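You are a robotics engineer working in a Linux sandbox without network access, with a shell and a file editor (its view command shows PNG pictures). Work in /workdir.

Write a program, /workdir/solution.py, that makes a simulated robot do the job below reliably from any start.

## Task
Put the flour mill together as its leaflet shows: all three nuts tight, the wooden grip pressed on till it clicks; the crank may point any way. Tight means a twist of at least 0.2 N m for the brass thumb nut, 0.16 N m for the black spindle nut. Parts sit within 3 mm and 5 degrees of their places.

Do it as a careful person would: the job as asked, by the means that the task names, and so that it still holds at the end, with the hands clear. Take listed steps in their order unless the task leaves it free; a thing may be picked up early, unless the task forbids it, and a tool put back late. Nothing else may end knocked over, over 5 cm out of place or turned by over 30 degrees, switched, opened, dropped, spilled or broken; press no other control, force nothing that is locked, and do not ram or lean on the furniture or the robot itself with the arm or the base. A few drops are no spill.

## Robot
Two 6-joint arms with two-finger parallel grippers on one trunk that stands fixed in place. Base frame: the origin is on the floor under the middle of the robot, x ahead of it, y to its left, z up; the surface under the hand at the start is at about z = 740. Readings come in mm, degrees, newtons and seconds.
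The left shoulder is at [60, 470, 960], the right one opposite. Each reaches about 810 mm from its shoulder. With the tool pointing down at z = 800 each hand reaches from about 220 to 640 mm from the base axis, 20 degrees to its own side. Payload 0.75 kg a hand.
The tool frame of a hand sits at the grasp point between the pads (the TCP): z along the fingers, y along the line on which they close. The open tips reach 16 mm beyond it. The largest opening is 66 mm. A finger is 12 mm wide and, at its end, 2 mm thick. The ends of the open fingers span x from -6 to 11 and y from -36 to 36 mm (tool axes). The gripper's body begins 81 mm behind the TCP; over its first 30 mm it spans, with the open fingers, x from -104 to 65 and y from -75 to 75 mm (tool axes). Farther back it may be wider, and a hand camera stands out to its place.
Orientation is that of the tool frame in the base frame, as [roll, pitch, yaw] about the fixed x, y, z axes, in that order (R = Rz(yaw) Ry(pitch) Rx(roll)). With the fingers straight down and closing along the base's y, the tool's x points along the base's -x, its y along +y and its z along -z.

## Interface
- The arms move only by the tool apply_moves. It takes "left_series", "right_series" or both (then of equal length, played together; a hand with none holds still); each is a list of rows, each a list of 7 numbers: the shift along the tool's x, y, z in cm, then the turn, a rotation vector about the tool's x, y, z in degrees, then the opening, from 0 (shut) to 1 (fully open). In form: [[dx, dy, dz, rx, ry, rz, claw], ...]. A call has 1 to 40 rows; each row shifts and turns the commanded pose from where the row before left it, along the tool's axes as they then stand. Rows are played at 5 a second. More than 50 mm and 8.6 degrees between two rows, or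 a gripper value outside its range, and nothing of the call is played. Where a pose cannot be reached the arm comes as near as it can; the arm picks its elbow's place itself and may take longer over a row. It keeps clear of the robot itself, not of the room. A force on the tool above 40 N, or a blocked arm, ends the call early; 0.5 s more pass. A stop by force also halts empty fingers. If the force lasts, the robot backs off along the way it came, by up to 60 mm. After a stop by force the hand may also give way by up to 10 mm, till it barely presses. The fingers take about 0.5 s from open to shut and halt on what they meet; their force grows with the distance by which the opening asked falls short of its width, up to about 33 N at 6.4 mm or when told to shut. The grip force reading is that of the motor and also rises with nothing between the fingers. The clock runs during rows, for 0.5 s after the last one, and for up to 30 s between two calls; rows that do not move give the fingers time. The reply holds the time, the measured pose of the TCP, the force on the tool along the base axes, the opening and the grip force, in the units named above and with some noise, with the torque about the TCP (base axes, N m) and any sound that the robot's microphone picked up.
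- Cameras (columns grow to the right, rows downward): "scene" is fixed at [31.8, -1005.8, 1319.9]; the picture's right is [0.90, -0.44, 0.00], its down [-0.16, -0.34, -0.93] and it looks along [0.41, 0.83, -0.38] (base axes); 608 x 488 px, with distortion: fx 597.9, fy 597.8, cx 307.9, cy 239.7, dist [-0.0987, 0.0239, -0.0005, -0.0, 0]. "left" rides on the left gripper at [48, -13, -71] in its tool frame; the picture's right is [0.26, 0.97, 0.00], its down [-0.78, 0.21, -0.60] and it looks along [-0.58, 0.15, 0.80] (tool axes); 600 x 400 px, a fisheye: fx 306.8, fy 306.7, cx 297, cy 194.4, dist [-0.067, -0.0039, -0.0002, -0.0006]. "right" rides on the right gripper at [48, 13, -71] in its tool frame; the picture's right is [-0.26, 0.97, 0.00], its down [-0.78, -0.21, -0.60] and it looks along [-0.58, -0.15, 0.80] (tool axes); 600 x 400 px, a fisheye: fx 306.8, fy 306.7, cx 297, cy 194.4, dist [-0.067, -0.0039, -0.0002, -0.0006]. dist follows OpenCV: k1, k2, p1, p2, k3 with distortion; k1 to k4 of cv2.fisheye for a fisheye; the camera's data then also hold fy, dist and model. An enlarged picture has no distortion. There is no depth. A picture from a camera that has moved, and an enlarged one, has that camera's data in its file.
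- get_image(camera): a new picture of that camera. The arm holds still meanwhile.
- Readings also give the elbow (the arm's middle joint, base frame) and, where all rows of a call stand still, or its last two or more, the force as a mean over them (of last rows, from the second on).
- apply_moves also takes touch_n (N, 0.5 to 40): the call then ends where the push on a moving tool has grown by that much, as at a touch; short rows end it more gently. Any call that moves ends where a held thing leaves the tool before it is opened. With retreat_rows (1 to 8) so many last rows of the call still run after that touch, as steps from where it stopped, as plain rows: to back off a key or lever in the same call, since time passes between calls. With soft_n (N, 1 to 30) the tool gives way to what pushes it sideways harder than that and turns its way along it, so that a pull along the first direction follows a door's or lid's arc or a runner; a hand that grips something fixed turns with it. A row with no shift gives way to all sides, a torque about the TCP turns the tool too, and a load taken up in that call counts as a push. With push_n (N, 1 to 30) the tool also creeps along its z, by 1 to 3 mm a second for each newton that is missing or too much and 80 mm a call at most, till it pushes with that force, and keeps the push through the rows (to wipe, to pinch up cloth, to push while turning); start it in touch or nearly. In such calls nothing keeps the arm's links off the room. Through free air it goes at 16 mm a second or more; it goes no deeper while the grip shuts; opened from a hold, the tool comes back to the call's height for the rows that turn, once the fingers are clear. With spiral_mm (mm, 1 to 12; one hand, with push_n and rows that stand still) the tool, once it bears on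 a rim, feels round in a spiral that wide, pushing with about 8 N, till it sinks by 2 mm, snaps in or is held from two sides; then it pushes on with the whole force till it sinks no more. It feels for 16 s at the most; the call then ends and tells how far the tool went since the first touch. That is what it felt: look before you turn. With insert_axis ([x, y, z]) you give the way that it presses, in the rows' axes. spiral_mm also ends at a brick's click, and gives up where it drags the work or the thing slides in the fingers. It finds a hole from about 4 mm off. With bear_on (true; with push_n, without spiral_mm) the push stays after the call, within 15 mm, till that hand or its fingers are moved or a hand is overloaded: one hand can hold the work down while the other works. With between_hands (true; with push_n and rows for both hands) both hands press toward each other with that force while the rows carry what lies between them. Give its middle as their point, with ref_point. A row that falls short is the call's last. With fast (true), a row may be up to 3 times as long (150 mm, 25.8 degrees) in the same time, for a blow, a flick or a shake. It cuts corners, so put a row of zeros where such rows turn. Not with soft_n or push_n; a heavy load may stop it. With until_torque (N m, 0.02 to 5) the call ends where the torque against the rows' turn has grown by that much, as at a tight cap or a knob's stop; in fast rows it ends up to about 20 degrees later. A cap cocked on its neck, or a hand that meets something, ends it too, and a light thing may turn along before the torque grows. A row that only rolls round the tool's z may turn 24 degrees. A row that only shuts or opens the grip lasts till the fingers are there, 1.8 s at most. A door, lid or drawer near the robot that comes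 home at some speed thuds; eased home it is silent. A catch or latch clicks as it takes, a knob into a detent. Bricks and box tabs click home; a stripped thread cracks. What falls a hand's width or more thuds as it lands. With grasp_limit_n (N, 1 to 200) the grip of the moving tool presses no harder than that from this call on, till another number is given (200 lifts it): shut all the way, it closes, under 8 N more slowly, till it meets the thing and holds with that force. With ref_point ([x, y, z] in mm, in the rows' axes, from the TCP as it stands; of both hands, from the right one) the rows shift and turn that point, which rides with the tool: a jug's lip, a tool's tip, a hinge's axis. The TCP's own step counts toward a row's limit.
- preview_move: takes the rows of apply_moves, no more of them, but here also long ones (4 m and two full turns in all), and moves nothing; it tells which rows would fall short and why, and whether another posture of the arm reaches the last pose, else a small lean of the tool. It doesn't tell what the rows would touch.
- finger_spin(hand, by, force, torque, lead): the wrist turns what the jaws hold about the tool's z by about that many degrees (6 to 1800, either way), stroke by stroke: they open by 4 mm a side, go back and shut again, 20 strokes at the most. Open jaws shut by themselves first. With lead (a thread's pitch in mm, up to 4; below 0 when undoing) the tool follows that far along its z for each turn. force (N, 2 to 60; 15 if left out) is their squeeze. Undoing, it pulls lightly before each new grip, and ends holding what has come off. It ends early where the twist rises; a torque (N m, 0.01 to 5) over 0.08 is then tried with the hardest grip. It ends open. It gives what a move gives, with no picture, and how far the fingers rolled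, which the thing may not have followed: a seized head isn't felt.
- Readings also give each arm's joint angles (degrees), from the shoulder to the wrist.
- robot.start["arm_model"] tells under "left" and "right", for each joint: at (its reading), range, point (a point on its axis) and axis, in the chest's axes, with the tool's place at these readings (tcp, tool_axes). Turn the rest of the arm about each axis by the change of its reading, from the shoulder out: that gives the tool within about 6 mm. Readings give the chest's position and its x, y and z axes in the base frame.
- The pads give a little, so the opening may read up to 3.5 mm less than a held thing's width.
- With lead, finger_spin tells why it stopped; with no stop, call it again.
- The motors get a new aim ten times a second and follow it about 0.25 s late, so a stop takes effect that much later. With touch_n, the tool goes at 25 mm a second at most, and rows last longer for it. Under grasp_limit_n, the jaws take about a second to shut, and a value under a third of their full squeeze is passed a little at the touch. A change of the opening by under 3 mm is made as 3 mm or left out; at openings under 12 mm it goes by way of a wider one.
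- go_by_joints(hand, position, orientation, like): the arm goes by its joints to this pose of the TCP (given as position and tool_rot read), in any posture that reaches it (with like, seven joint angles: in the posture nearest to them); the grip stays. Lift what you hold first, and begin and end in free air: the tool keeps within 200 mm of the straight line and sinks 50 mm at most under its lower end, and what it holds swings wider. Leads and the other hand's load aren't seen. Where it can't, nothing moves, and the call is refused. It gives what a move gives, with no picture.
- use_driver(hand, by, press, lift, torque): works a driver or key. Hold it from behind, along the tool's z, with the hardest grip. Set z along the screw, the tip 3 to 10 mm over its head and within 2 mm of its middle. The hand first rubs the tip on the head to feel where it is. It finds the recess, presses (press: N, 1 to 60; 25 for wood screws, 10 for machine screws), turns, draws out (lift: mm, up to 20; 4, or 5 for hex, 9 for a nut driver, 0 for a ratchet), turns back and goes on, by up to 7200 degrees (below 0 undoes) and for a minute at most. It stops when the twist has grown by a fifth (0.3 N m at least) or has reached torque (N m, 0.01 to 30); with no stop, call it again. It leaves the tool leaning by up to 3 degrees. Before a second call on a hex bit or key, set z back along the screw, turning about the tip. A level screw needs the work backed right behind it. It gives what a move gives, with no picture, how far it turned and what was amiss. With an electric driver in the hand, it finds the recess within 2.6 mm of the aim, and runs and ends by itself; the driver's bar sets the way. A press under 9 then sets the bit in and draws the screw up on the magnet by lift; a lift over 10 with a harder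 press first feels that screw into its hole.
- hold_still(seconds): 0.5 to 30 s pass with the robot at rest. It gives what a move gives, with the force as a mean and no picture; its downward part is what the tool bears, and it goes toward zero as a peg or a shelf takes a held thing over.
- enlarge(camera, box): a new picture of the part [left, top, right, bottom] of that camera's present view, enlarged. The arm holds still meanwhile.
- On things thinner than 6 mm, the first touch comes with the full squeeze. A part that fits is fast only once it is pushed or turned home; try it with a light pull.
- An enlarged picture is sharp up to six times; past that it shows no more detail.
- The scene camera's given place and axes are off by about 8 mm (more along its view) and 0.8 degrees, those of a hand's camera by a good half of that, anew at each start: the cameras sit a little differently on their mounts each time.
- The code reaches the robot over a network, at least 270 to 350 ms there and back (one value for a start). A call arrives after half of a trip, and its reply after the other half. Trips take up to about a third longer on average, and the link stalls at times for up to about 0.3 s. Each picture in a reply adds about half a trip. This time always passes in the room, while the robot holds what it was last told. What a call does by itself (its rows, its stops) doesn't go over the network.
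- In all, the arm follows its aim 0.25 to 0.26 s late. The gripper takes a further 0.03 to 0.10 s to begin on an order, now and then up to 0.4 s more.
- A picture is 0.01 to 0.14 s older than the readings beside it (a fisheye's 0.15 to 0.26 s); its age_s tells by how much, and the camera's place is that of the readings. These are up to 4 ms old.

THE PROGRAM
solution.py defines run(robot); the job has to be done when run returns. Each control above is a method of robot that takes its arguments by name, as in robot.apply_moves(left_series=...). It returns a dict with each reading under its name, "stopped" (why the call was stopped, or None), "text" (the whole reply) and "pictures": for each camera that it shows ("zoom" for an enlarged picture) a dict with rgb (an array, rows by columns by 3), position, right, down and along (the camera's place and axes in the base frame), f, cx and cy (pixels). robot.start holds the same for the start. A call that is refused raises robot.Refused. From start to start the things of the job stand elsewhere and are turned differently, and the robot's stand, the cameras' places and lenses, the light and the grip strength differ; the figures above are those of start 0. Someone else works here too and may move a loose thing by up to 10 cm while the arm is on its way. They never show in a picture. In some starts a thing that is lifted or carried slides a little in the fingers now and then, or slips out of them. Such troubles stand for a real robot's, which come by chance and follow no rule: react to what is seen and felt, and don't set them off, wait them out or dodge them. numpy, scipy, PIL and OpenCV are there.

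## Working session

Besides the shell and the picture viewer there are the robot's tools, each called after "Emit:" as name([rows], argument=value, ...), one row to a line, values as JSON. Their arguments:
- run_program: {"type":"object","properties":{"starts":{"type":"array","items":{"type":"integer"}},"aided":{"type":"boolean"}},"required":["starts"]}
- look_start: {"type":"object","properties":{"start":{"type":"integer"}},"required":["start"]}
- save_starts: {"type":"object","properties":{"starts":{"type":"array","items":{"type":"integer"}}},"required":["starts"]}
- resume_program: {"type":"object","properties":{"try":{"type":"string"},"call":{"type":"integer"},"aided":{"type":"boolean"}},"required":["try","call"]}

Start 0 reads:
t: 0.0
left_position: [341.2, 88.6, 1031.9]
left_tool_rot: [179.3, -0.7, 179.7]
left_wrist_force: [-0.2, 0.5, -0.1]
left_wrist_torque: [0.01, -0.02, 0.0]
left_width: 66.0
left_finger_force: 0.0
left_joint angles: [53.5, 24.3, 0.0, 61.3, 0.2, 95.4, 53.2]
left_elbow: [166.1, 327.0, 1209.0]
right_position: [264.7, -115.8, 1070.7]
right_tool_rot: [-179.3, -0.4, -179.7]
right_wrist_force: [0.4, -0.5, 0.2]
right_wrist_torque: [-0.04, 0.01, -0.02]
right_width: 66.0
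right_finger_force: 0.1
right_joint angles: [60.0, 10.5, 0.0, 74.4, 0.1, 95.9, 59.7]
right_elbow: [117.0, -372.1, 1243.9]
chest position: [-0.2, 0.1, 960.0]
chest axes: [[1.0, 0.0, 0.0], [0.0, 1.0, 0.0], [0.0, 0.0, 1.0]]
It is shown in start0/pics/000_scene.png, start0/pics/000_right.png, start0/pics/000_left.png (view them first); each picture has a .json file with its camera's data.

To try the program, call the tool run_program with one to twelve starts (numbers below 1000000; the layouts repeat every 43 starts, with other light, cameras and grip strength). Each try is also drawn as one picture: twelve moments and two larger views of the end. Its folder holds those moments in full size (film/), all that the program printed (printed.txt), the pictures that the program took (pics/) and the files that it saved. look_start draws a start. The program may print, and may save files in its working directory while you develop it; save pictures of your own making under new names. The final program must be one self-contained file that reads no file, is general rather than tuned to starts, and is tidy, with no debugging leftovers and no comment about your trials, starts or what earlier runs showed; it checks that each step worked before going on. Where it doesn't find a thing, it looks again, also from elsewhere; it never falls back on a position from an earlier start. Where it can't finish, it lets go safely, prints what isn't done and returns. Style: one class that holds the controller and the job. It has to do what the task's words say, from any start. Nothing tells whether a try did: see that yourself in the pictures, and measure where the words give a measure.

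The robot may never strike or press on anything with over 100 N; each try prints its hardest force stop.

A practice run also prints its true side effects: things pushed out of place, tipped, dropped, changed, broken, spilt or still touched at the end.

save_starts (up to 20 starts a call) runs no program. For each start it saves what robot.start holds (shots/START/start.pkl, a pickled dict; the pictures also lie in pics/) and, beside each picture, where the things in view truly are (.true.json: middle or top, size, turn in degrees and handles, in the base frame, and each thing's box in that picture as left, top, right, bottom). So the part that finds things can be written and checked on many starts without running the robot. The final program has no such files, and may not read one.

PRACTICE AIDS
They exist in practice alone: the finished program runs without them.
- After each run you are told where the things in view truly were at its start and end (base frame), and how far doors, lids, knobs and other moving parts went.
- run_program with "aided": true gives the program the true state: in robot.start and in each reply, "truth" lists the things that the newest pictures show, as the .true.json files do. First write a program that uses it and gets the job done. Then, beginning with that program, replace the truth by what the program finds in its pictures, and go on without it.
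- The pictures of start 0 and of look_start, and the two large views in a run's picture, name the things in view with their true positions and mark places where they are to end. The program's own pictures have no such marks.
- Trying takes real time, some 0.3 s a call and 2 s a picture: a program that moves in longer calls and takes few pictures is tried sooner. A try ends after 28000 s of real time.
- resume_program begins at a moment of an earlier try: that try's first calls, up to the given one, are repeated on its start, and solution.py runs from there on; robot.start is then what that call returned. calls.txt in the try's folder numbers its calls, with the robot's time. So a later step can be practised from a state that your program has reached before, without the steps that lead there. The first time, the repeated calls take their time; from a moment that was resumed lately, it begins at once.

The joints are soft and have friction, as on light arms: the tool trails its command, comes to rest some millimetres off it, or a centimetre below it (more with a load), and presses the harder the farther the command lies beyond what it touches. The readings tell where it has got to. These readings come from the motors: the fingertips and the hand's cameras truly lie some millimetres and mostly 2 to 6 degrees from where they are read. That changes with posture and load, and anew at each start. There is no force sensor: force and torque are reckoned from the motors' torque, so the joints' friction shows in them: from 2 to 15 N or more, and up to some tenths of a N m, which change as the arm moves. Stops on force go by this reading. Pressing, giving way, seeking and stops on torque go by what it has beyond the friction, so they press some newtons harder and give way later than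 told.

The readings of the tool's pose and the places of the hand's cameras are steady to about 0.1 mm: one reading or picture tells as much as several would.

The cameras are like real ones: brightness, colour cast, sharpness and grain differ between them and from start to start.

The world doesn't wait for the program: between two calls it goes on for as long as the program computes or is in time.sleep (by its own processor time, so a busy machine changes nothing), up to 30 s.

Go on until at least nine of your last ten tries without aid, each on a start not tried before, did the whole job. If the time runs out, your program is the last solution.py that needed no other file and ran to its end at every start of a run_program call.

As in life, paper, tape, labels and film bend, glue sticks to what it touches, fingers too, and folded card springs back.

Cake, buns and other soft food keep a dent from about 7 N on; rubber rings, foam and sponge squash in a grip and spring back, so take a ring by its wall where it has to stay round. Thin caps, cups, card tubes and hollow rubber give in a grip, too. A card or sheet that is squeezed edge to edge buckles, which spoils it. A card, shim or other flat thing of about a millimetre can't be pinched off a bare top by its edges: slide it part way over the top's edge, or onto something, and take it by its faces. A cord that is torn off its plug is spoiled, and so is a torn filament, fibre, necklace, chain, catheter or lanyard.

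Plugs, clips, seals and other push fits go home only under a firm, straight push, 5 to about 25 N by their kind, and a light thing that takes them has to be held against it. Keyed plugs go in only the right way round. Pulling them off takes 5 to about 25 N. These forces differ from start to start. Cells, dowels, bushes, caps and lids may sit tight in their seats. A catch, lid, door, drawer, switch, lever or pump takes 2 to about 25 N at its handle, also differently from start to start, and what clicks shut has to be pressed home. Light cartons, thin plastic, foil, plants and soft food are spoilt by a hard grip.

```bash
cd /workdir; ls -laR . | head -50; cat start0/pics/*.json; nproc; free -g; python3 -c "import cv2, scipy, numpy; print(cv2.__version__, scipy.__version__, numpy.__version__)"; python3 --version; pip list 2>/dev/null
```

```text
.:
total 16
drwxr-xr-x  4 agent agent 4096 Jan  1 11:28 .
drwxr-xr-x 22 root  root  4096 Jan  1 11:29 ..
drwxr-xr-x  2 agent agent 4096 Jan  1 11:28 pics
drwxr-xr-x  3 agent agent 4096 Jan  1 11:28 start0

./pics:
total 8
drwxr-xr-x 2 agent agent 4096 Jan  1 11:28 .
drwxr-xr-x 4 agent agent 4096 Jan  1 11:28 ..

./start0:
total 12
drwxr-xr-x 3 agent agent 4096 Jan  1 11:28 .
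drwxr-xr-x 4 agent agent 4096 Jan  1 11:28 ..
drwxr-xr-x 2 agent agent 4096 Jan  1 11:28 pics

./start0/pics:
total 1136
drwxr-xr-x 2 agent agent   4096 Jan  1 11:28 .
drwxr-xr-x 3 agent agent   4096 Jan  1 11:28 ..
-rw-r--r-- 1 agent agent    273 Jan  1  1970 000_left.json
-rw-r--r-- 1 agent agent 382513 Jan  1  1970 000_left.png
-rw-r--r-- 1 agent agent    275 Jan  1  1970 000_right.json
-rw-r--r-- 1 agent agent 358810 Jan  1  1970 000_right.png
-rw-r--r-- 1 agent agent    272 Jan  1  1970 000_scene.json
-rw-r--r-- 1 agent agent 395091 Jan  1  1970 000_scene.png
{"position": [293.8, 74.9, 1103.3], "right": [-0.2518, 0.9676, 0.0156], "down": [0.7832, 0.1943, 0.5907], "along": [0.5685, 0.1609, -0.8067], "f": 306.8, "cx": 297.0, "cy": 194.4, "fy": 306.7, "dist": [-0.067, -0.0039, -0.0002, -0.0006], "model": "fisheye", "age_s": 0.225}{"position": [217.3, -102.6, 1141.6], "right": [0.2514, 0.9678, -0.0127], "down": [0.781, -0.1951, 0.5933], "along": [0.5718, -0.159, -0.8049], "f": 306.8, "cx": 297.0, "cy": 194.4, "fy": 306.7, "dist": [-0.067, -0.0039, -0.0002, -0.0006], "model": "fisheye", "age_s": 0.231}{"position": [31.8, -1005.8, 1319.9], "right": [0.899, -0.438, 0.0], "down": [-0.1648, -0.3382, -0.9265], "along": [0.4058, 0.8329, -0.3763], "f": 597.9, "cx": 307.9, "cy": 239.7, "fy": 597.8, "dist": [-0.0987, 0.0239, -0.0005, -0.0, 0], "model": "radial", "age_s": 0.039}2
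               total        used        free      shared  buff/cache   available
Mem:               3           0           3           0           0           3
Swap:              0           0           0
4.12.0 1.16.1 2.3.5
Python 3.13.15
```

View /workdir/start0/pics/000_scene.png

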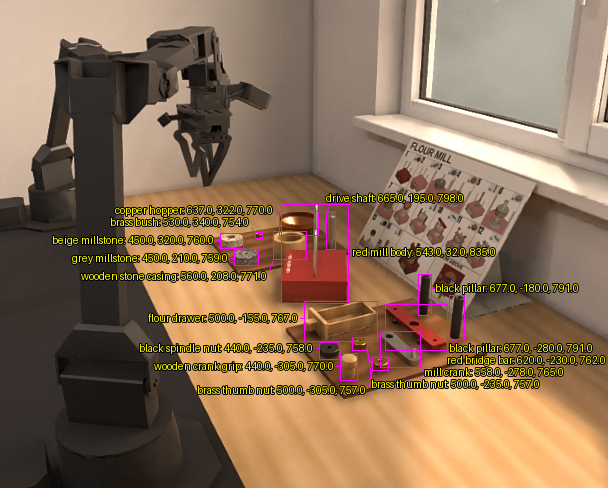

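View /workdir/start0/pics/000_right.png

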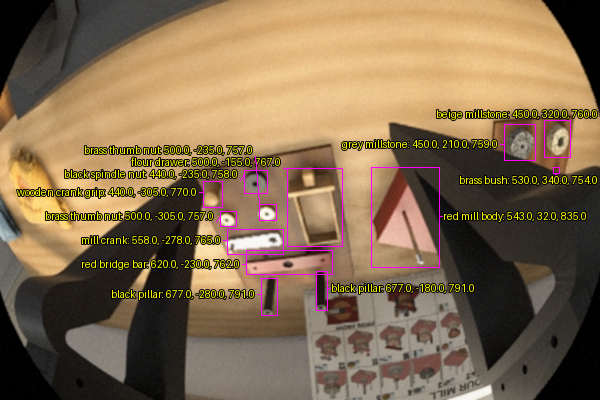

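View /workdir/start0/pics/000_left.png

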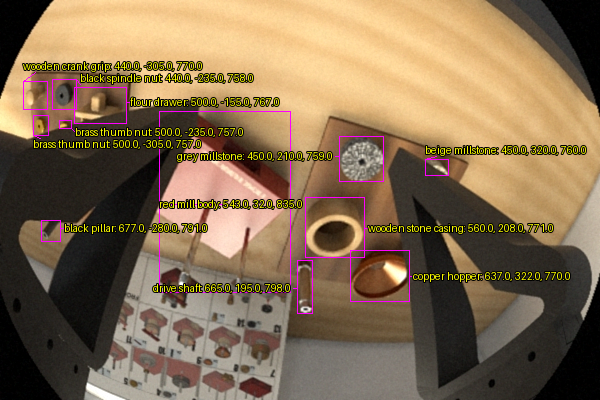

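Emit:
save_starts(starts=[0,1,2,3,4,5,6,7,8,9,10,11,12,13,14,15,16,17,18,19])

```text
shots/0: start.pkl, pics/000_scene.true.json, pics/000_right.true.json, pics/000_left.true.json
shots/1: start.pkl, pics/000_scene.true.json, pics/000_right.true.json, pics/000_left.true.json
shots/2: start.pkl, pics/000_scene.true.json, pics/000_right.true.json, pics/000_left.true.json
shots/3: start.pkl, pics/000_scene.true.json, pics/000_right.true.json, pics/000_left.true.json
shots/4: start.pkl, pics/000_scene.true.json, pics/000_right.true.json, pics/000_left.true.json
shots/5: start.pkl, pics/000_scene.true.json, pics/000_right.true.json, pics/000_left.true.json
shots/6: start.pkl, pics/000_scene.true.json, pics/000_right.true.json, pics/000_left.true.json
shots/7: start.pkl, pics/000_scene.true.json, pics/000_right.true.json, pics/000_left.true.json
shots/8: start.pkl, pics/000_scene.true.json, pics/000_right.true.json, pics/000_left.true.json
shots/9: start.pkl, pics/000_scene.true.json, pics/000_right.true.json, pics/000_left.true.json
shots/10: start.pkl, pics/000_scene.true.json, pics/000_right.true.json, pics/000_left.true.json
shots/11: start.pkl, pics/000_scene.true.json, pics/000_right.true.json, pics/000_left.true.json
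shots/12: start.pkl, pics/000_scene.true.json, pics/000_right.true.json, pics/000_left.true.json
shots/13: start.pkl, pics/000_scene.true.json, pics/000_right.true.json, pics/000_left.true.json
shots/14: start.pkl, pics/000_scene.true.json, pics/000_right.true.json, pics/000_left.true.json
shots/15: start.pkl, pics/000_scene.true.json, pics/000_right.true.json, pics/000_left.true.json
shots/16: start.pkl, pics/000_scene.true.json, pics/000_right.true.json, pics/000_left.true.json
shots/17: start.pkl, pics/000_scene.true.json, pics/000_right.true.json, pics/000_left.true.json
shots/18: start.pkl, pics/000_scene.true.json, pics/000_right.true.json, pics/000_left.true.json
shots/19: start.pkl, pics/000_scene.true.json, pics/000_right.true.json, pics/000_left.true.json
```

```bash
cd /workdir; cat > solution.py <<'EOF'
import pickle
def run(robot):
    print(robot.start.keys())
    for k,v in robot.start.items():
        if k not in ('pictures',): print(k, v)
    for box in ([360,130,540,310],[400,135,500,215],[450,150,550,230],[370,190,470,270],[430,210,530,290],[350,230,450,310],[210,190,360,310],[280,270,480,400]):
        r = robot.enlarge(camera='scene', box=box)
        print(r['text'])
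        print({k:(v.shape if hasattr(v,'shape') else v) for k,v in r['pictures']['zoom'].items()})
EOF
```

```text
(no output)
```

Emit:
run_program(starts=[0], aided=true)

```text
start 0: the program ran to its end; ended at 4 s after 8 calls; force stops 0; side effects: none; picture: runs/002_start0/film.png
truly, at the start (base frame, mm): red mill body middle [543.0, 32.0, 835.0], turned -117.0 degrees; flour drawer middle [500.0, -155.0, 767.0], turned -90.0 degrees; grey millstone middle [450.0, 210.0, 759.0], turned -90.0 degrees; brass bush middle [530.0, 340.0, 754.0], turned -90.0 degrees; drive shaft middle [665.0, 195.0, 798.0], turned -90.0 degrees; beige millstone middle [450.0, 320.0, 760.0], turned -90.0 degrees; wooden stone casing middle [560.0, 208.0, 771.0], turned -90.0 degrees; copper hopper middle [637.0, 322.0, 770.0], turned -90.0 degrees; black pillar middle [677.0, -180.0, 791.0], turned -90.0 degrees; black pillar middle [677.0, -280.0, 791.0], turned -90.0 degrees; red bridge bar middle [620.0, -230.0, 762.0], turned -90.0 degrees; mill crank middle [558.0, -278.0, 765.0], turned -90.0 degrees; brass thumb nut middle [500.0, -235.0, 757.0], turned -90.0 degrees; brass thumb nut middle [500.0, -305.0, 757.0], turned -90.0 degrees; black spindle nut middle [440.0, -235.0, 758.0], turned -90.0 degrees; wooden crank grip middle [440.0, -305.0, 770.0], turned -90.0 degrees
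truly, at the end (base frame, mm): red mill body middle [543.0, 32.0, 835.0], turned -117.0 degrees; flour drawer middle [500.0, -155.0, 767.0], turned -90.0 degrees; grey millstone middle [450.0, 210.0, 759.0], turned -90.0 degrees; brass bush middle [530.0, 340.0, 754.0], turned -90.0 degrees; drive shaft middle [665.0, 195.0, 798.0], turned -90.0 degrees; beige millstone middle [450.0, 320.0, 760.0], turned -90.0 degrees; wooden stone casing middle [560.0, 208.0, 771.0], turned -90.0 degrees; copper hopper middle [637.0, 322.0, 770.0], turned -90.0 degrees; black pillar middle [677.0, -180.0, 791.0], turned -90.0 degrees; black pillar middle [677.0, -280.0, 791.0], turned -90.0 degrees; red bridge bar middle [620.0, -230.0, 762.0], turned -90.0 degrees; mill crank middle [558.0, -278.0, 765.0], turned -90.0 degrees; brass thumb nut middle [500.0, -235.0, 757.0], turned -90.0 degrees; brass thumb nut middle [500.0, -305.0, 757.0], turned -90.0 degrees; black spindle nut middle [440.0, -235.0, 758.0], turned -90.0 degrees; wooden crank grip middle [440.0, -305.0, 770.0], turned -90.0 degrees
[0.8042, 0.5943, 0.0], [-0.5926, 0.8019, -0.0767], [0.8044, 0.5941, -0.0028], [0.0123, -0.012, 0.9999]], 'slides': [False, False, False, False, False, False, False], 'tcp': [341.1, 88.8, 72.1], 'tool_axes': [[-0.9999, 0.0045, 0.0116], [0.0046, 0.9999, 0.012], [-0.0115, 0.012, -0.9999]]}, 'right': {'at': [59.97, 10.51, 0.0, 74.45, 0.07, 95.9, 59.66], 'range': [[-175.0, 175.0], [-104.0, 70.0], [0.0, 0.0], [2.0, 178.0], [-175.0, 175.0], [-105.0, 126.0], [-175.0, 175.0]], 'point': [[60.0, -470.0, -48.0], [60.0, -470.0, 0.0], [60.0, -470.0, 0.0], [116.7, -371.9, 284.1], [216.4, -199.4, 301.7], [266.2, -113.2, 310.4], [265.3, -114.5, 205.7]], 'axis': [[0.0, 0.0, 1.0], [-0.8658, 0.5004, 0.0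], [0.0, 0.0, 0.0], [-0.8658, 0.5004, 0.0], [0.4985, 0.8624, 0.0878], [-0.8658, 0.5003, 0.0012], [-0.0086, -0.0124, -0.9999]], 'slides': [False, False, False, False, False, False, False], 'tcp': [264.6, -115.7, 110.7], 'tool_axes': [[-1.0, -0.0047, 0.0078], [-0.0047, 0.9999, -0.0124], [-0.0078, -0.0124, -0.9999]]}}
2.65 times; it has an f, cx and cy of its own
{'position': (3,), 'right': (3,), 'down': (3,), 'along': (3,), 'f': 1587.2, 'cx': -79.0, 'cy': 296.4, 'age_s': 0.029, 'rgb': (486, 608, 3)}
5.95 times; it has an f, cx and cy of its own
{'position': (3,), 'right': (3,), 'down': (3,), 'along': (3,), 'f': 3556.2, 'cx': -549.4, 'cy': 631.9, 'age_s': 0.023, 'rgb': (486, 608, 3)}
5.86 times; it has an f, cx and cy of its own
{'position': (3,), 'right': (3,), 'down': (3,), 'along': (3,), 'f': 3506.1, 'cx': -837.8, 'cy': 539.3, 'age_s': 0.033, 'rgb': (486, 608, 3)}
6.01 times; it has an f, cx and cy of its own
{'position': (3,), 'right': (3,), 'down': (3,), 'along': (3,), 'f': 3592.4, 'cx': -373.8, 'cy': 301.7, 'age_s': 0.024, 'rgb': (486, 608, 3)}
5.92 times; it has an f, cx and cy of its own
{'position': (3,), 'right': (3,), 'down': (3,), 'along': (3,), 'f': 3538.3, 'cx': -725.5, 'cy': 180.9, 'age_s': 0.051, 'rgb': (486, 608, 3)}
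6.02 times; it has an f, cx and cy of its own
{'position': (3,), 'right': (3,), 'down': (3,), 'along': (3,), 'f': 3598.5, 'cx': -253.5, 'cy': 59.0, 'age_s': 0.041, 'rgb': (486, 608, 3)}
4.04 times; it has an f, cx and cy of its own
{'position': (3,), 'right': (3,), 'down': (3,), 'along': (3,), 'f': 2414.7, 'cx': 396.9, 'cy': 201.1, 'age_s': 0.032, 'rgb': (486, 608, 3)}
3.00 times; it has an f, cx and cy of its own
{'position': (3,), 'right': (3,), 'down': (3,), 'along': (3,), 'f': 1791.6, 'cx': 84.1, 'cy': -46.3, 'age_s': 0.049, 'rgb': (486, 608, 3)}
```

```bash
cd /workdir; ls -R runs | head -60; cat runs/002_start0/printed.txt | cut -c1-3000; cat runs/002_start0/calls.txt; cat shots/0/pics/000_scene.true.json
```

```text
runs:
002_start0

runs/002_start0:
calls.txt
film
film.png
pics
printed.txt
solution.py

runs/002_start0/film:
00_0s.png
01_0s.png
02_0s.png
03_0s.png
04_0s.png
05_0s.png
06_4s.png
07_4s.png
08_4s.png
09_4s.png
10_4s.png
11_4s.png

runs/002_start0/pics:
000_left.json
000_left.png
000_right.json
000_right.png
000_scene.json
000_scene.png
001_zoom.json
001_zoom.png
002_zoom.json
002_zoom.png
003_zoom.json
003_zoom.png
004_zoom.json
004_zoom.png
005_zoom.json
005_zoom.png
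006_zoom.json
006_zoom.png
007_zoom.json
007_zoom.png
008_zoom.json
008_zoom.png
dict_keys(['stopped', 'text', 't', 'left_position', 'left_tool_rot', 'left_wrist_force', 'left_wrist_torque', 'left_width', 'left_finger_force', 'left_joint angles', 'left_elbow', 'right_position', 'right_tool_rot', 'right_wrist_force', 'right_wrist_torque', 'right_width', 'right_finger_force', 'right_joint angles', 'right_elbow', 'chest position', 'chest axes', 'truth', 'pictures', 'arm_model'])
stopped None
text t: 0.0
left_position: [341.2, 88.6, 1031.9]
left_tool_rot: [179.3, -0.7, 179.7]
left_wrist_force: [-0.2, 0.5, -0.1]
left_wrist_torque: [0.01, -0.02, 0.0]
left_width: 66.0
left_finger_force: 0.0
left_joint angles: [53.5, 24.3, 0.0, 61.3, 0.2, 95.4, 53.2]
left_elbow: [166.1, 327.0, 1209.0]
right_position: [264.7, -115.8, 1070.7]
right_tool_rot: [-179.3, -0.4, -179.7]
right_wrist_force: [0.4, -0.5, 0.2]
right_wrist_torque: [-0.04, 0.01, -0.02]
right_width: 66.0
right_finger_force: 0.1
right_joint angles: [60.0, 10.5, 0.0, 74.4, 0.1, 95.9, 59.7]
right_elbow: [117.0, -372.1, 1243.9]
chest position: [-0.2, 0.1, 960.0]
chest axes: [[1.0, 0.0, 0.0], [0.0, 1.0, 0.0], [0.0, 0.0, 1.0]]
t 0.0
left_position [341.2, 88.6, 1031.9]
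left_tool_rot [179.3, -0.7, 179.7]
left_wrist_force [-0.2, 0.5, -0.1]
left_wrist_torque [0.01, -0.02, 0.0]
left_width 66.0
left_finger_force 0.0
left_joint angles [53.5, 24.3, 0.0, 61.3, 0.2, 95.4, 53.2]
left_elbow [166.1, 327.0, 1209.0]
right_position [264.7, -115.8, 1070.7]
right_tool_rot [-179.3, -0.4, -179.7]
right_wrist_force [0.4, -0.5, 0.2]
right_wrist_torque [-0.04, 0.01, -0.02]
right_width 66.0
right_finger_force 0.1
right_joint angles [60.0, 10.5, 0.0, 74.4, 0.1, 95.9, 59.7]
right_elbow [117.0, -372.1, 1243.9]
chest position [-0.2, 0.1, 960.0]
chest axes [[1.0, 0.0, 0.0], [0.0, 1.0, 0.0], [0.0, 0.0, 1.0]]
truth [{'name': 'red mill body', 'centre': [543.0, 32.0, 835.0], 'size': [160.0, 136.0, 190.0], 'yaw': -117.0, 'tilt': 0, 'foot_top_z': [740.0, 930.0]}, {'name': 'flour drawer', 'centre': [500.0, -155.0, 767.0], 'size': [68.0, 136.0, 35.0], 'yaw': -90.0, 'tilt': 0, 'foot_top_z': [750.0, 785.0]}, {'name': 'grey millstone', 'centre': [450.0, 210.0, 759.0], 'size': [56.0, 56.0, 18.0], 'yaw': -90.0, 'tilt': 0, 'foot_top_z': [750.0, 768.0]}, {'name': 'brass bush', 'centre': [530.0, 340.0, 754.0], 'size': [18.0, 18.0, 9.0], 'yaw': -90.0, 'tilt': 0, 'foot_top_z': [750.0, 759.0]}, {'name': 'drive shaft', 'centre': [665.0, 195.0, 798.0], 'size': [20.0, 23.0, 96.0], 'yaw': -90.0, 'tilt': 0, 'foot_top_z': [750.0, 846.0]}, {'name': 'beige millstone', 'centre': [450.0, 320.0, 760.0], 'size': [56.0, 56.0, 20.0], 'yaw': -90.0, 'tilt': 0, 'foot_top_z': [750.0, 770.0]}, {'name': 'wooden stone casing', 'centre': [560.0, 208.0, 771.0], 'size': [80.0, 80.0, 42.0], 'yaw': -90.0, 'tilt': 0, 'foot_top_z': [750.0, 792.0]}, {'name': 'copper hopper', 'centre': [637.0, 322.0, 770.0], 'size': [102.0, 102.0, 41.0], 'yaw': -90.0, 'tilt': 0, 'foot_top_z': [750.0, 791.0]}, {'name': 'black pillar',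 'centre': [677.0, -180.0, 791.0], 'size': [18.0, 18.0, 82.0], 'yaw': -90.0, 'tilt': 0, 'foot_top_z': [750.0, 832.0]}, {'name': 'black pillar', 'centre': [677.0, -280.0, 791.0], 'size': [18.0, 18.0, 82.0], 'yaw': -90.0, 'tilt': 0, 'foot_top_z': [750.0, 832.0]}, {'name': 'red bridge bar', 'centre': [620.0, -230.0, 762.0], 'size': [156.0, 30.0, 8.0], 'yaw': -90.0, 'tilt': 0, 'foot_top_z': [758.0, 766.0]}, {'name': 'mill crank', 'centre': [558.0, -278.0, 765.0], 'size': [97.0, 29.0, 30.0], 'yaw': -90.0, 'tilt': 0, 'foot_top_z': [750.0, 780.0]}, {'name': 'brass thumb nut', 'centre': [500.0, -235.0, 757.0], 'size': [26.0, 26.0, 14.0], 'yaw': -90.0, 'tilt': 0, 'foot_top_z': [750.0, 764.0]}, {'name': 'brass thumb nut', 'centre': [500.0, -305.0, 757.0], 'size': [26.0, 26.0, 14.0], 'yaw': -90.0, 'tilt': 0, 'foot_top_z': [750.0, 764.0]}, {'name': 'black spindle nut', 'centre': [440.0, -235.0, 758.0], 'size': [34.0, 34.0, 17.0], 'yaw': -90.0, 'tilt': 0, 'foot_top_z': [750.0, 767.0]}, {'name': 'wooden crank grip', 'centre': [440.0, -305.0, 770.0], 'size': [26.0, 26.0, 40.0], 'yaw': -90.0, 'tilt': 0, 'foot_top_z': [750.0, 790.0]}]
arm_model {'left': {'at': [53.54, 24.34, 0.0, 61.26, 0.16, 95.37, 53.24], 'range': [[-175.0, 175.0], [-104.0, 70.0], [0.0, 0.0], [2.0, 178.0], [-175.0, 175.0], [-105.0, 126.0], [-175.0, 175.0]], 'point': [[60.0, 470.0, -48.0], [60.0, 470.0, 0.0], [60.0, 470.0, 0.0], [165.7, 326.9, 248.8], [284.2, 166.6, 264.1], [343.5, 86.4, 271.8], [342.2, 87.6, 167.1]], 'axis': [[0.0, 0.0, -1.0], [0.8042, 0.5943, 0.0], [0.0, 0.0, 0.0], [0.8042, 0.5943, 0.0], [-0.5926, 0.8019, -0.0767], [0.8044, 0.5941, -0.0028], [0.0123, -0.012, 0.9999]], 'slides': [False, False, False, False, False, False, False], 'tcp': [341.1, 88.8, 72.1], 'tool_axes': [[-0.9999, 0.0045, 0.0116], [0.0046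, 0.9999, 0.012], [-0.0115, 0.012, -0.9999]]}, 'right': {'at': [59.97, 10.51, 0.0, 74.45, 0.07, 95.9, 59.66], 'range': [[-175.0, 175.0], [-104.0, 70.0], [0.0, 0.0], [2.0, 178.0], [-175.0, 175.0], [-105.0, 126.0], [-175.0, 175.0]], 'point': [[60.0, -470.0, -48.0], [60.0, -470.0, 0.0], [60.0, -470.0, 0.0], [116.7, -371.9, 284.1], [216.4, -199.4, 301.7], [266.2, -113.2, 310.4], [265.3, -114.5, 205.7]], 'axis': [[0.0, 0.0, 1.0], [-0.8658, 0.5004, 0.0], [0.0, 0.0, 0.0], [-0.8658, 0.5004, 0.0], [0.4985, 0.8624, 0.0878], [-0.8658, 0.5003, 0.0012], [-0.0086, -0.0124, -0.9999]], 'slides': [False, False, False, False, False, False, False], 'tcp': [264.6, -115.7, 110.7], 'tool_axes': [[-1.0, -0.0047, 0.0078], [-0.0047, 0.9999, -0.0124], [-0.0078, -0.0124, -0.9999]]}}
2.65 times; it has an f, cx and cy of its own
{'position': (3,), 'right': (3,), 'down': (3,), 'along': (3,), 'f': 1587.2, 'cx': -79.0, 'cy': 296.4, 'age_s': 0.029, 'rgb': (486, 608, 3)}
5.95 times; it has an f, cx and cy of its own
{'position': (3,), 'right': (3,), 'down': (3,), 'along': (3,), 'f': 3556.2, 'cx': -549.4, 'cy': 631.9, 'age_s': 0.023, 'rgb': (486, 608, 3)}
5.86 times; it has an f, cx and cy of its own
{'position': (3,), 'right': (3,), 'down': (3,), 'along': (3,), 'f': 3506.1, 'cx': -837.8, 'cy': 539.3, 'age_s': 0.033, 'rgb': (486, 608, 3)}
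6.01 times; it has an f, cx and cy of its own
{'position': (3,), 'right': (3,), 'down': (3,), 'along': (3,), 'f': 3592.4, 'cx': -373.8, 'cy': 301.7, 'age_s': 0.024, 'rgb': (486, 608, 3)}
5.92 times; it has an f, cx and cy of its own
{'position': (3,), 'right': (3,), 'down': (3,), 'along': (3,), 'f': 3538.3, 'cx': -725.5, 'cy': 180.9, 'age_s': 0.051, 'rgb': (486, 608, 3)}
6.02 times; it has an f, cx and cy of its own
{'position': (3,), 'right': (3,), 'down': (3,), 'along': (3,), 'f': 3598.5, 'cx': -253.5, 'cy': 59.0, 'age_s': 0.041, 'rgb': (486, 608, 3)}
4.04 times; it has an f, cx and cy of its own
{'position': (3,), 'right': (3,), 'down': (3,), 'along': (3,), 'f': 2414.7, 'cx': 396.9, 'cy': 201.1, 'age_s': 0.032, 'rgb': (486, 608, 3)}
3.00 times; it has an f, cx and cy of its own
{'position': (3,), 'right': (3,), 'down': (3,), 'along': (3,), 'f': 1791.6, 'cx': 84.1, 'cy': -46.3, 'age_s': 0.049, 'rgb': (486, 608, 3)}
1 0.2 s enlarge
2 0.7 s enlarge
3 1.2 s enlarge
4 1.6 s enlarge
5 2.1 s enlarge
6 2.6 s enlarge
7 3.1 s enlarge
8 3.5 s enlarge
{"time_s": 0.0, "things": [{"name": "red mill body", "centre": [543.0, 32.0, 835.0], "size": [160.0, 136.0, 190.0], "yaw": -117.0, "tilt": 0, "foot_top_z": [740.0, 930.0], "box": [281, 204, 348, 303]}, {"name": "flour drawer", "centre": [500.0, -155.0, 767.0], "size": [68.0, 136.0, 35.0], "yaw": -90.0, "tilt": 0, "foot_top_z": [750.0, 785.0], "box": [304, 301, 377, 341]}, {"name": "grey millstone", "centre": [450.0, 210.0, 759.0], "size": [56.0, 56.0, 18.0], "yaw": -90.0, "tilt": 0, "foot_top_z": [750.0, 768.0], "box": [234, 249, 258, 265]}, {"name": "brass bush", "centre": [530.0, 340.0, 754.0], "size": [18.0, 18.0, 9.0], "yaw": -90.0, "tilt": 0, "foot_top_z": [750.0, 759.0], "box": [255, 232, 262, 238]}, {"name": "drive shaft", "centre":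 [665.0, 195.0, 798.0], "size": [20.0, 23.0, 96.0], "yaw": -90.0, "tilt": 0, "foot_top_z": [750.0, 846.0], "box": [326, 211, 335, 249]}, {"name": "beige millstone", "centre": [450.0, 320.0, 760.0], "size": [56.0, 56.0, 20.0], "yaw": -90.0, "tilt": 0, "foot_top_z": [750.0, 770.0], "box": [220, 233, 243, 248]}, {"name": "wooden stone casing", "centre": [560.0, 208.0, 771.0], "size": [80.0, 80.0, 42.0], "yaw": -90.0, "tilt": 0, "foot_top_z": [750.0, 792.0], "box": [273, 231, 306, 259]}, {"name": "copper hopper", "centre": [637.0, 322.0, 770.0], "size": [102.0, 102.0, 41.0], "yaw": -90.0, "tilt": 0, "foot_top_z": [750.0, 791.0], "box": [279, 211, 318, 235]}, {"name": "black pillar", "centre": [677.0, -180.0, 791.0], "size": [18.0, 18.0, 82.0], "yaw": -90.0, "tilt": 0, "foot_top_z": [750.0, 832.0], "box": [418, 274, 431, 315]}, {"name": "black pillar", "centre": [677.0, -280.0, 791.0], "size": [18.0, 18.0, 82.0], "yaw": -90.0, "tilt": 0, "foot_top_z": [750.0, 832.0], "box": [449, 295, 464, 339]}, {"name": "red bridge bar", "centre": [620.0, -230.0, 762.0], "size": [156.0, 30.0, 8.0], "yaw": -90.0, "tilt": 0, "foot_top_z": [758.0, 766.0], "box": [385, 304, 447, 350]}, {"name": "mill crank", "centre": [558.0, -278.0, 765.0], "size": [97.0, 29.0, 30.0], "yaw": -90.0, "tilt": 0, "foot_top_z": [750.0, 780.0], "box": [380, 331, 420, 367]}, {"name": "brass thumb nut", "centre": [500.0, -235.0, 757.0], "size": [26.0, 26.0, 14.0], "yaw": -90.0, "tilt": 0, "foot_top_z": [750.0, 764.0], "box": [352, 337, 367, 350]}, {"name": "brass thumb nut", "centre": [500.0, -305.0, 757.0], "size": [26.0, 26.0, 14.0], "yaw": -90.0, "tilt": 0, "foot_top_z": [750.0, 764.0], "box": [372, 357, 388, 370]}, {"name": "black spindle nut", "centre": [440.0, -235.0, 758.0], "size": [34.0, 34.0, 17.0], "yaw": -90.0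, "tilt": 0, "foot_top_z": [750.0, 767.0], "box": [319, 342, 339, 359]}, {"name": "wooden crank grip", "centre": [440.0, -305.0, 770.0], "size": [26.0, 26.0, 40.0], "yaw": -90.0, "tilt": 0, "foot_top_z": [750.0, 790.0], "box": [340, 353, 357, 380]}]}
```

View /workdir/runs/002_start0/film.png

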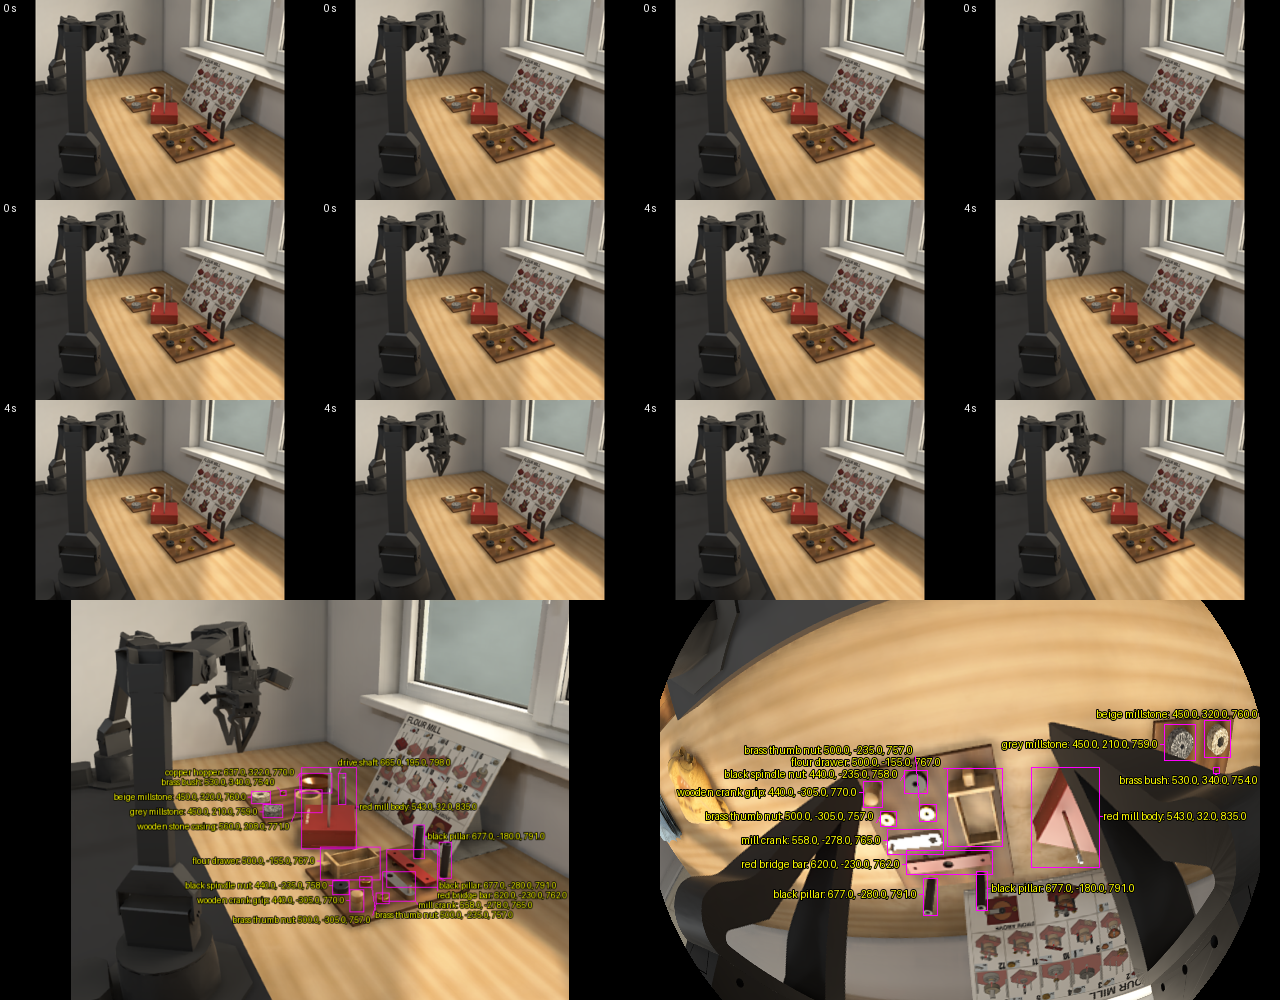

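```bash
cd /workdir; python3 -c "
from PIL import Image
ims=[Image.open(f'runs/002_start0/pics/00{i}_zoom.png') for i in range(1,9)]
W=Image.new('RGB',(608*2,486*2))
for k,i in enumerate([1,2,3,4]): W.paste(ims[i],((k%2)*608,(k//2)*486))
W.save('/tmp/a.png')
W=Image.new('RGB',(608*2,486*2))
for k,i in enumerate([0,5,6,7]): W.paste(ims[i],((k%2)*608,(k//2)*486))
W.save('/tmp/b.png')
"
```

```text
(no output)
```

View /tmp/a.png

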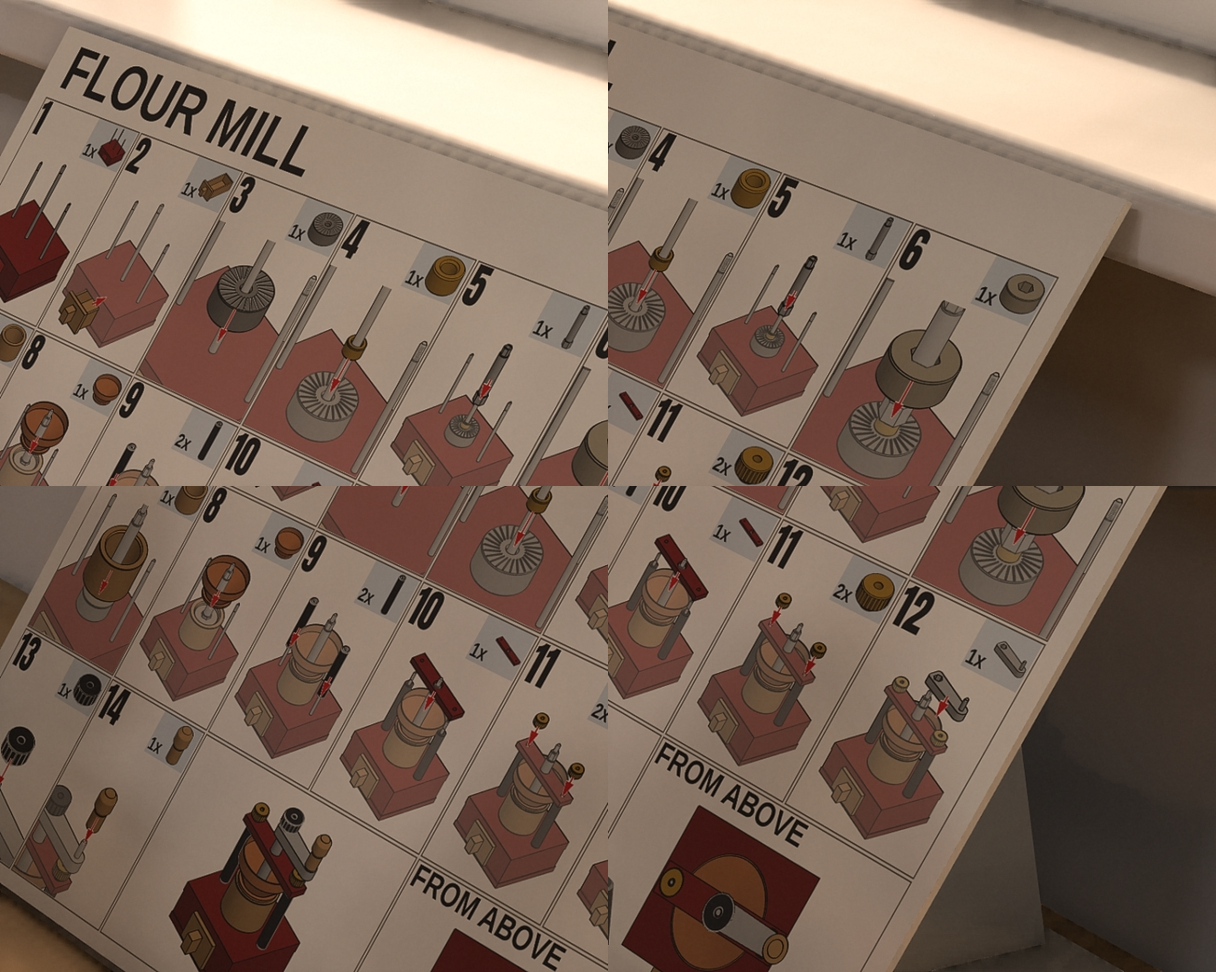

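View /tmp/b.png

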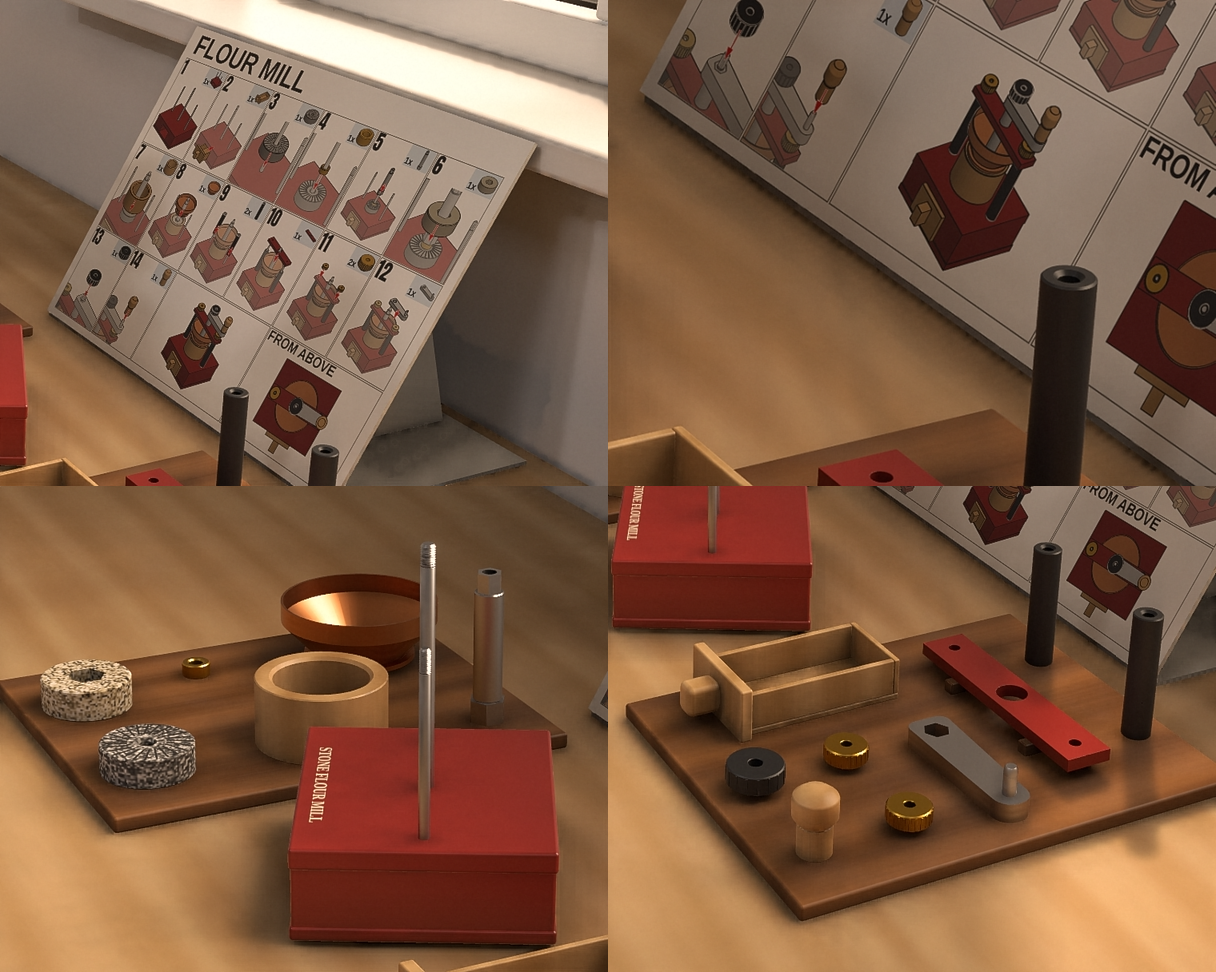

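Emit:
save_starts(starts=[43,44,45,46,47,48])

```text
shots/43: start.pkl, pics/000_scene.true.json, pics/000_right.true.json, pics/000_left.true.json
shots/44: start.pkl, pics/000_scene.true.json, pics/000_right.true.json, pics/000_left.true.json
shots/45: start.pkl, pics/000_scene.true.json, pics/000_right.true.json, pics/000_left.true.json
shots/46: start.pkl, pics/000_scene.true.json, pics/000_right.true.json, pics/000_left.true.json
shots/47: start.pkl, pics/000_scene.true.json, pics/000_right.true.json, pics/000_left.true.json
shots/48: start.pkl, pics/000_scene.true.json, pics/000_right.true.json, pics/000_left.true.json
```

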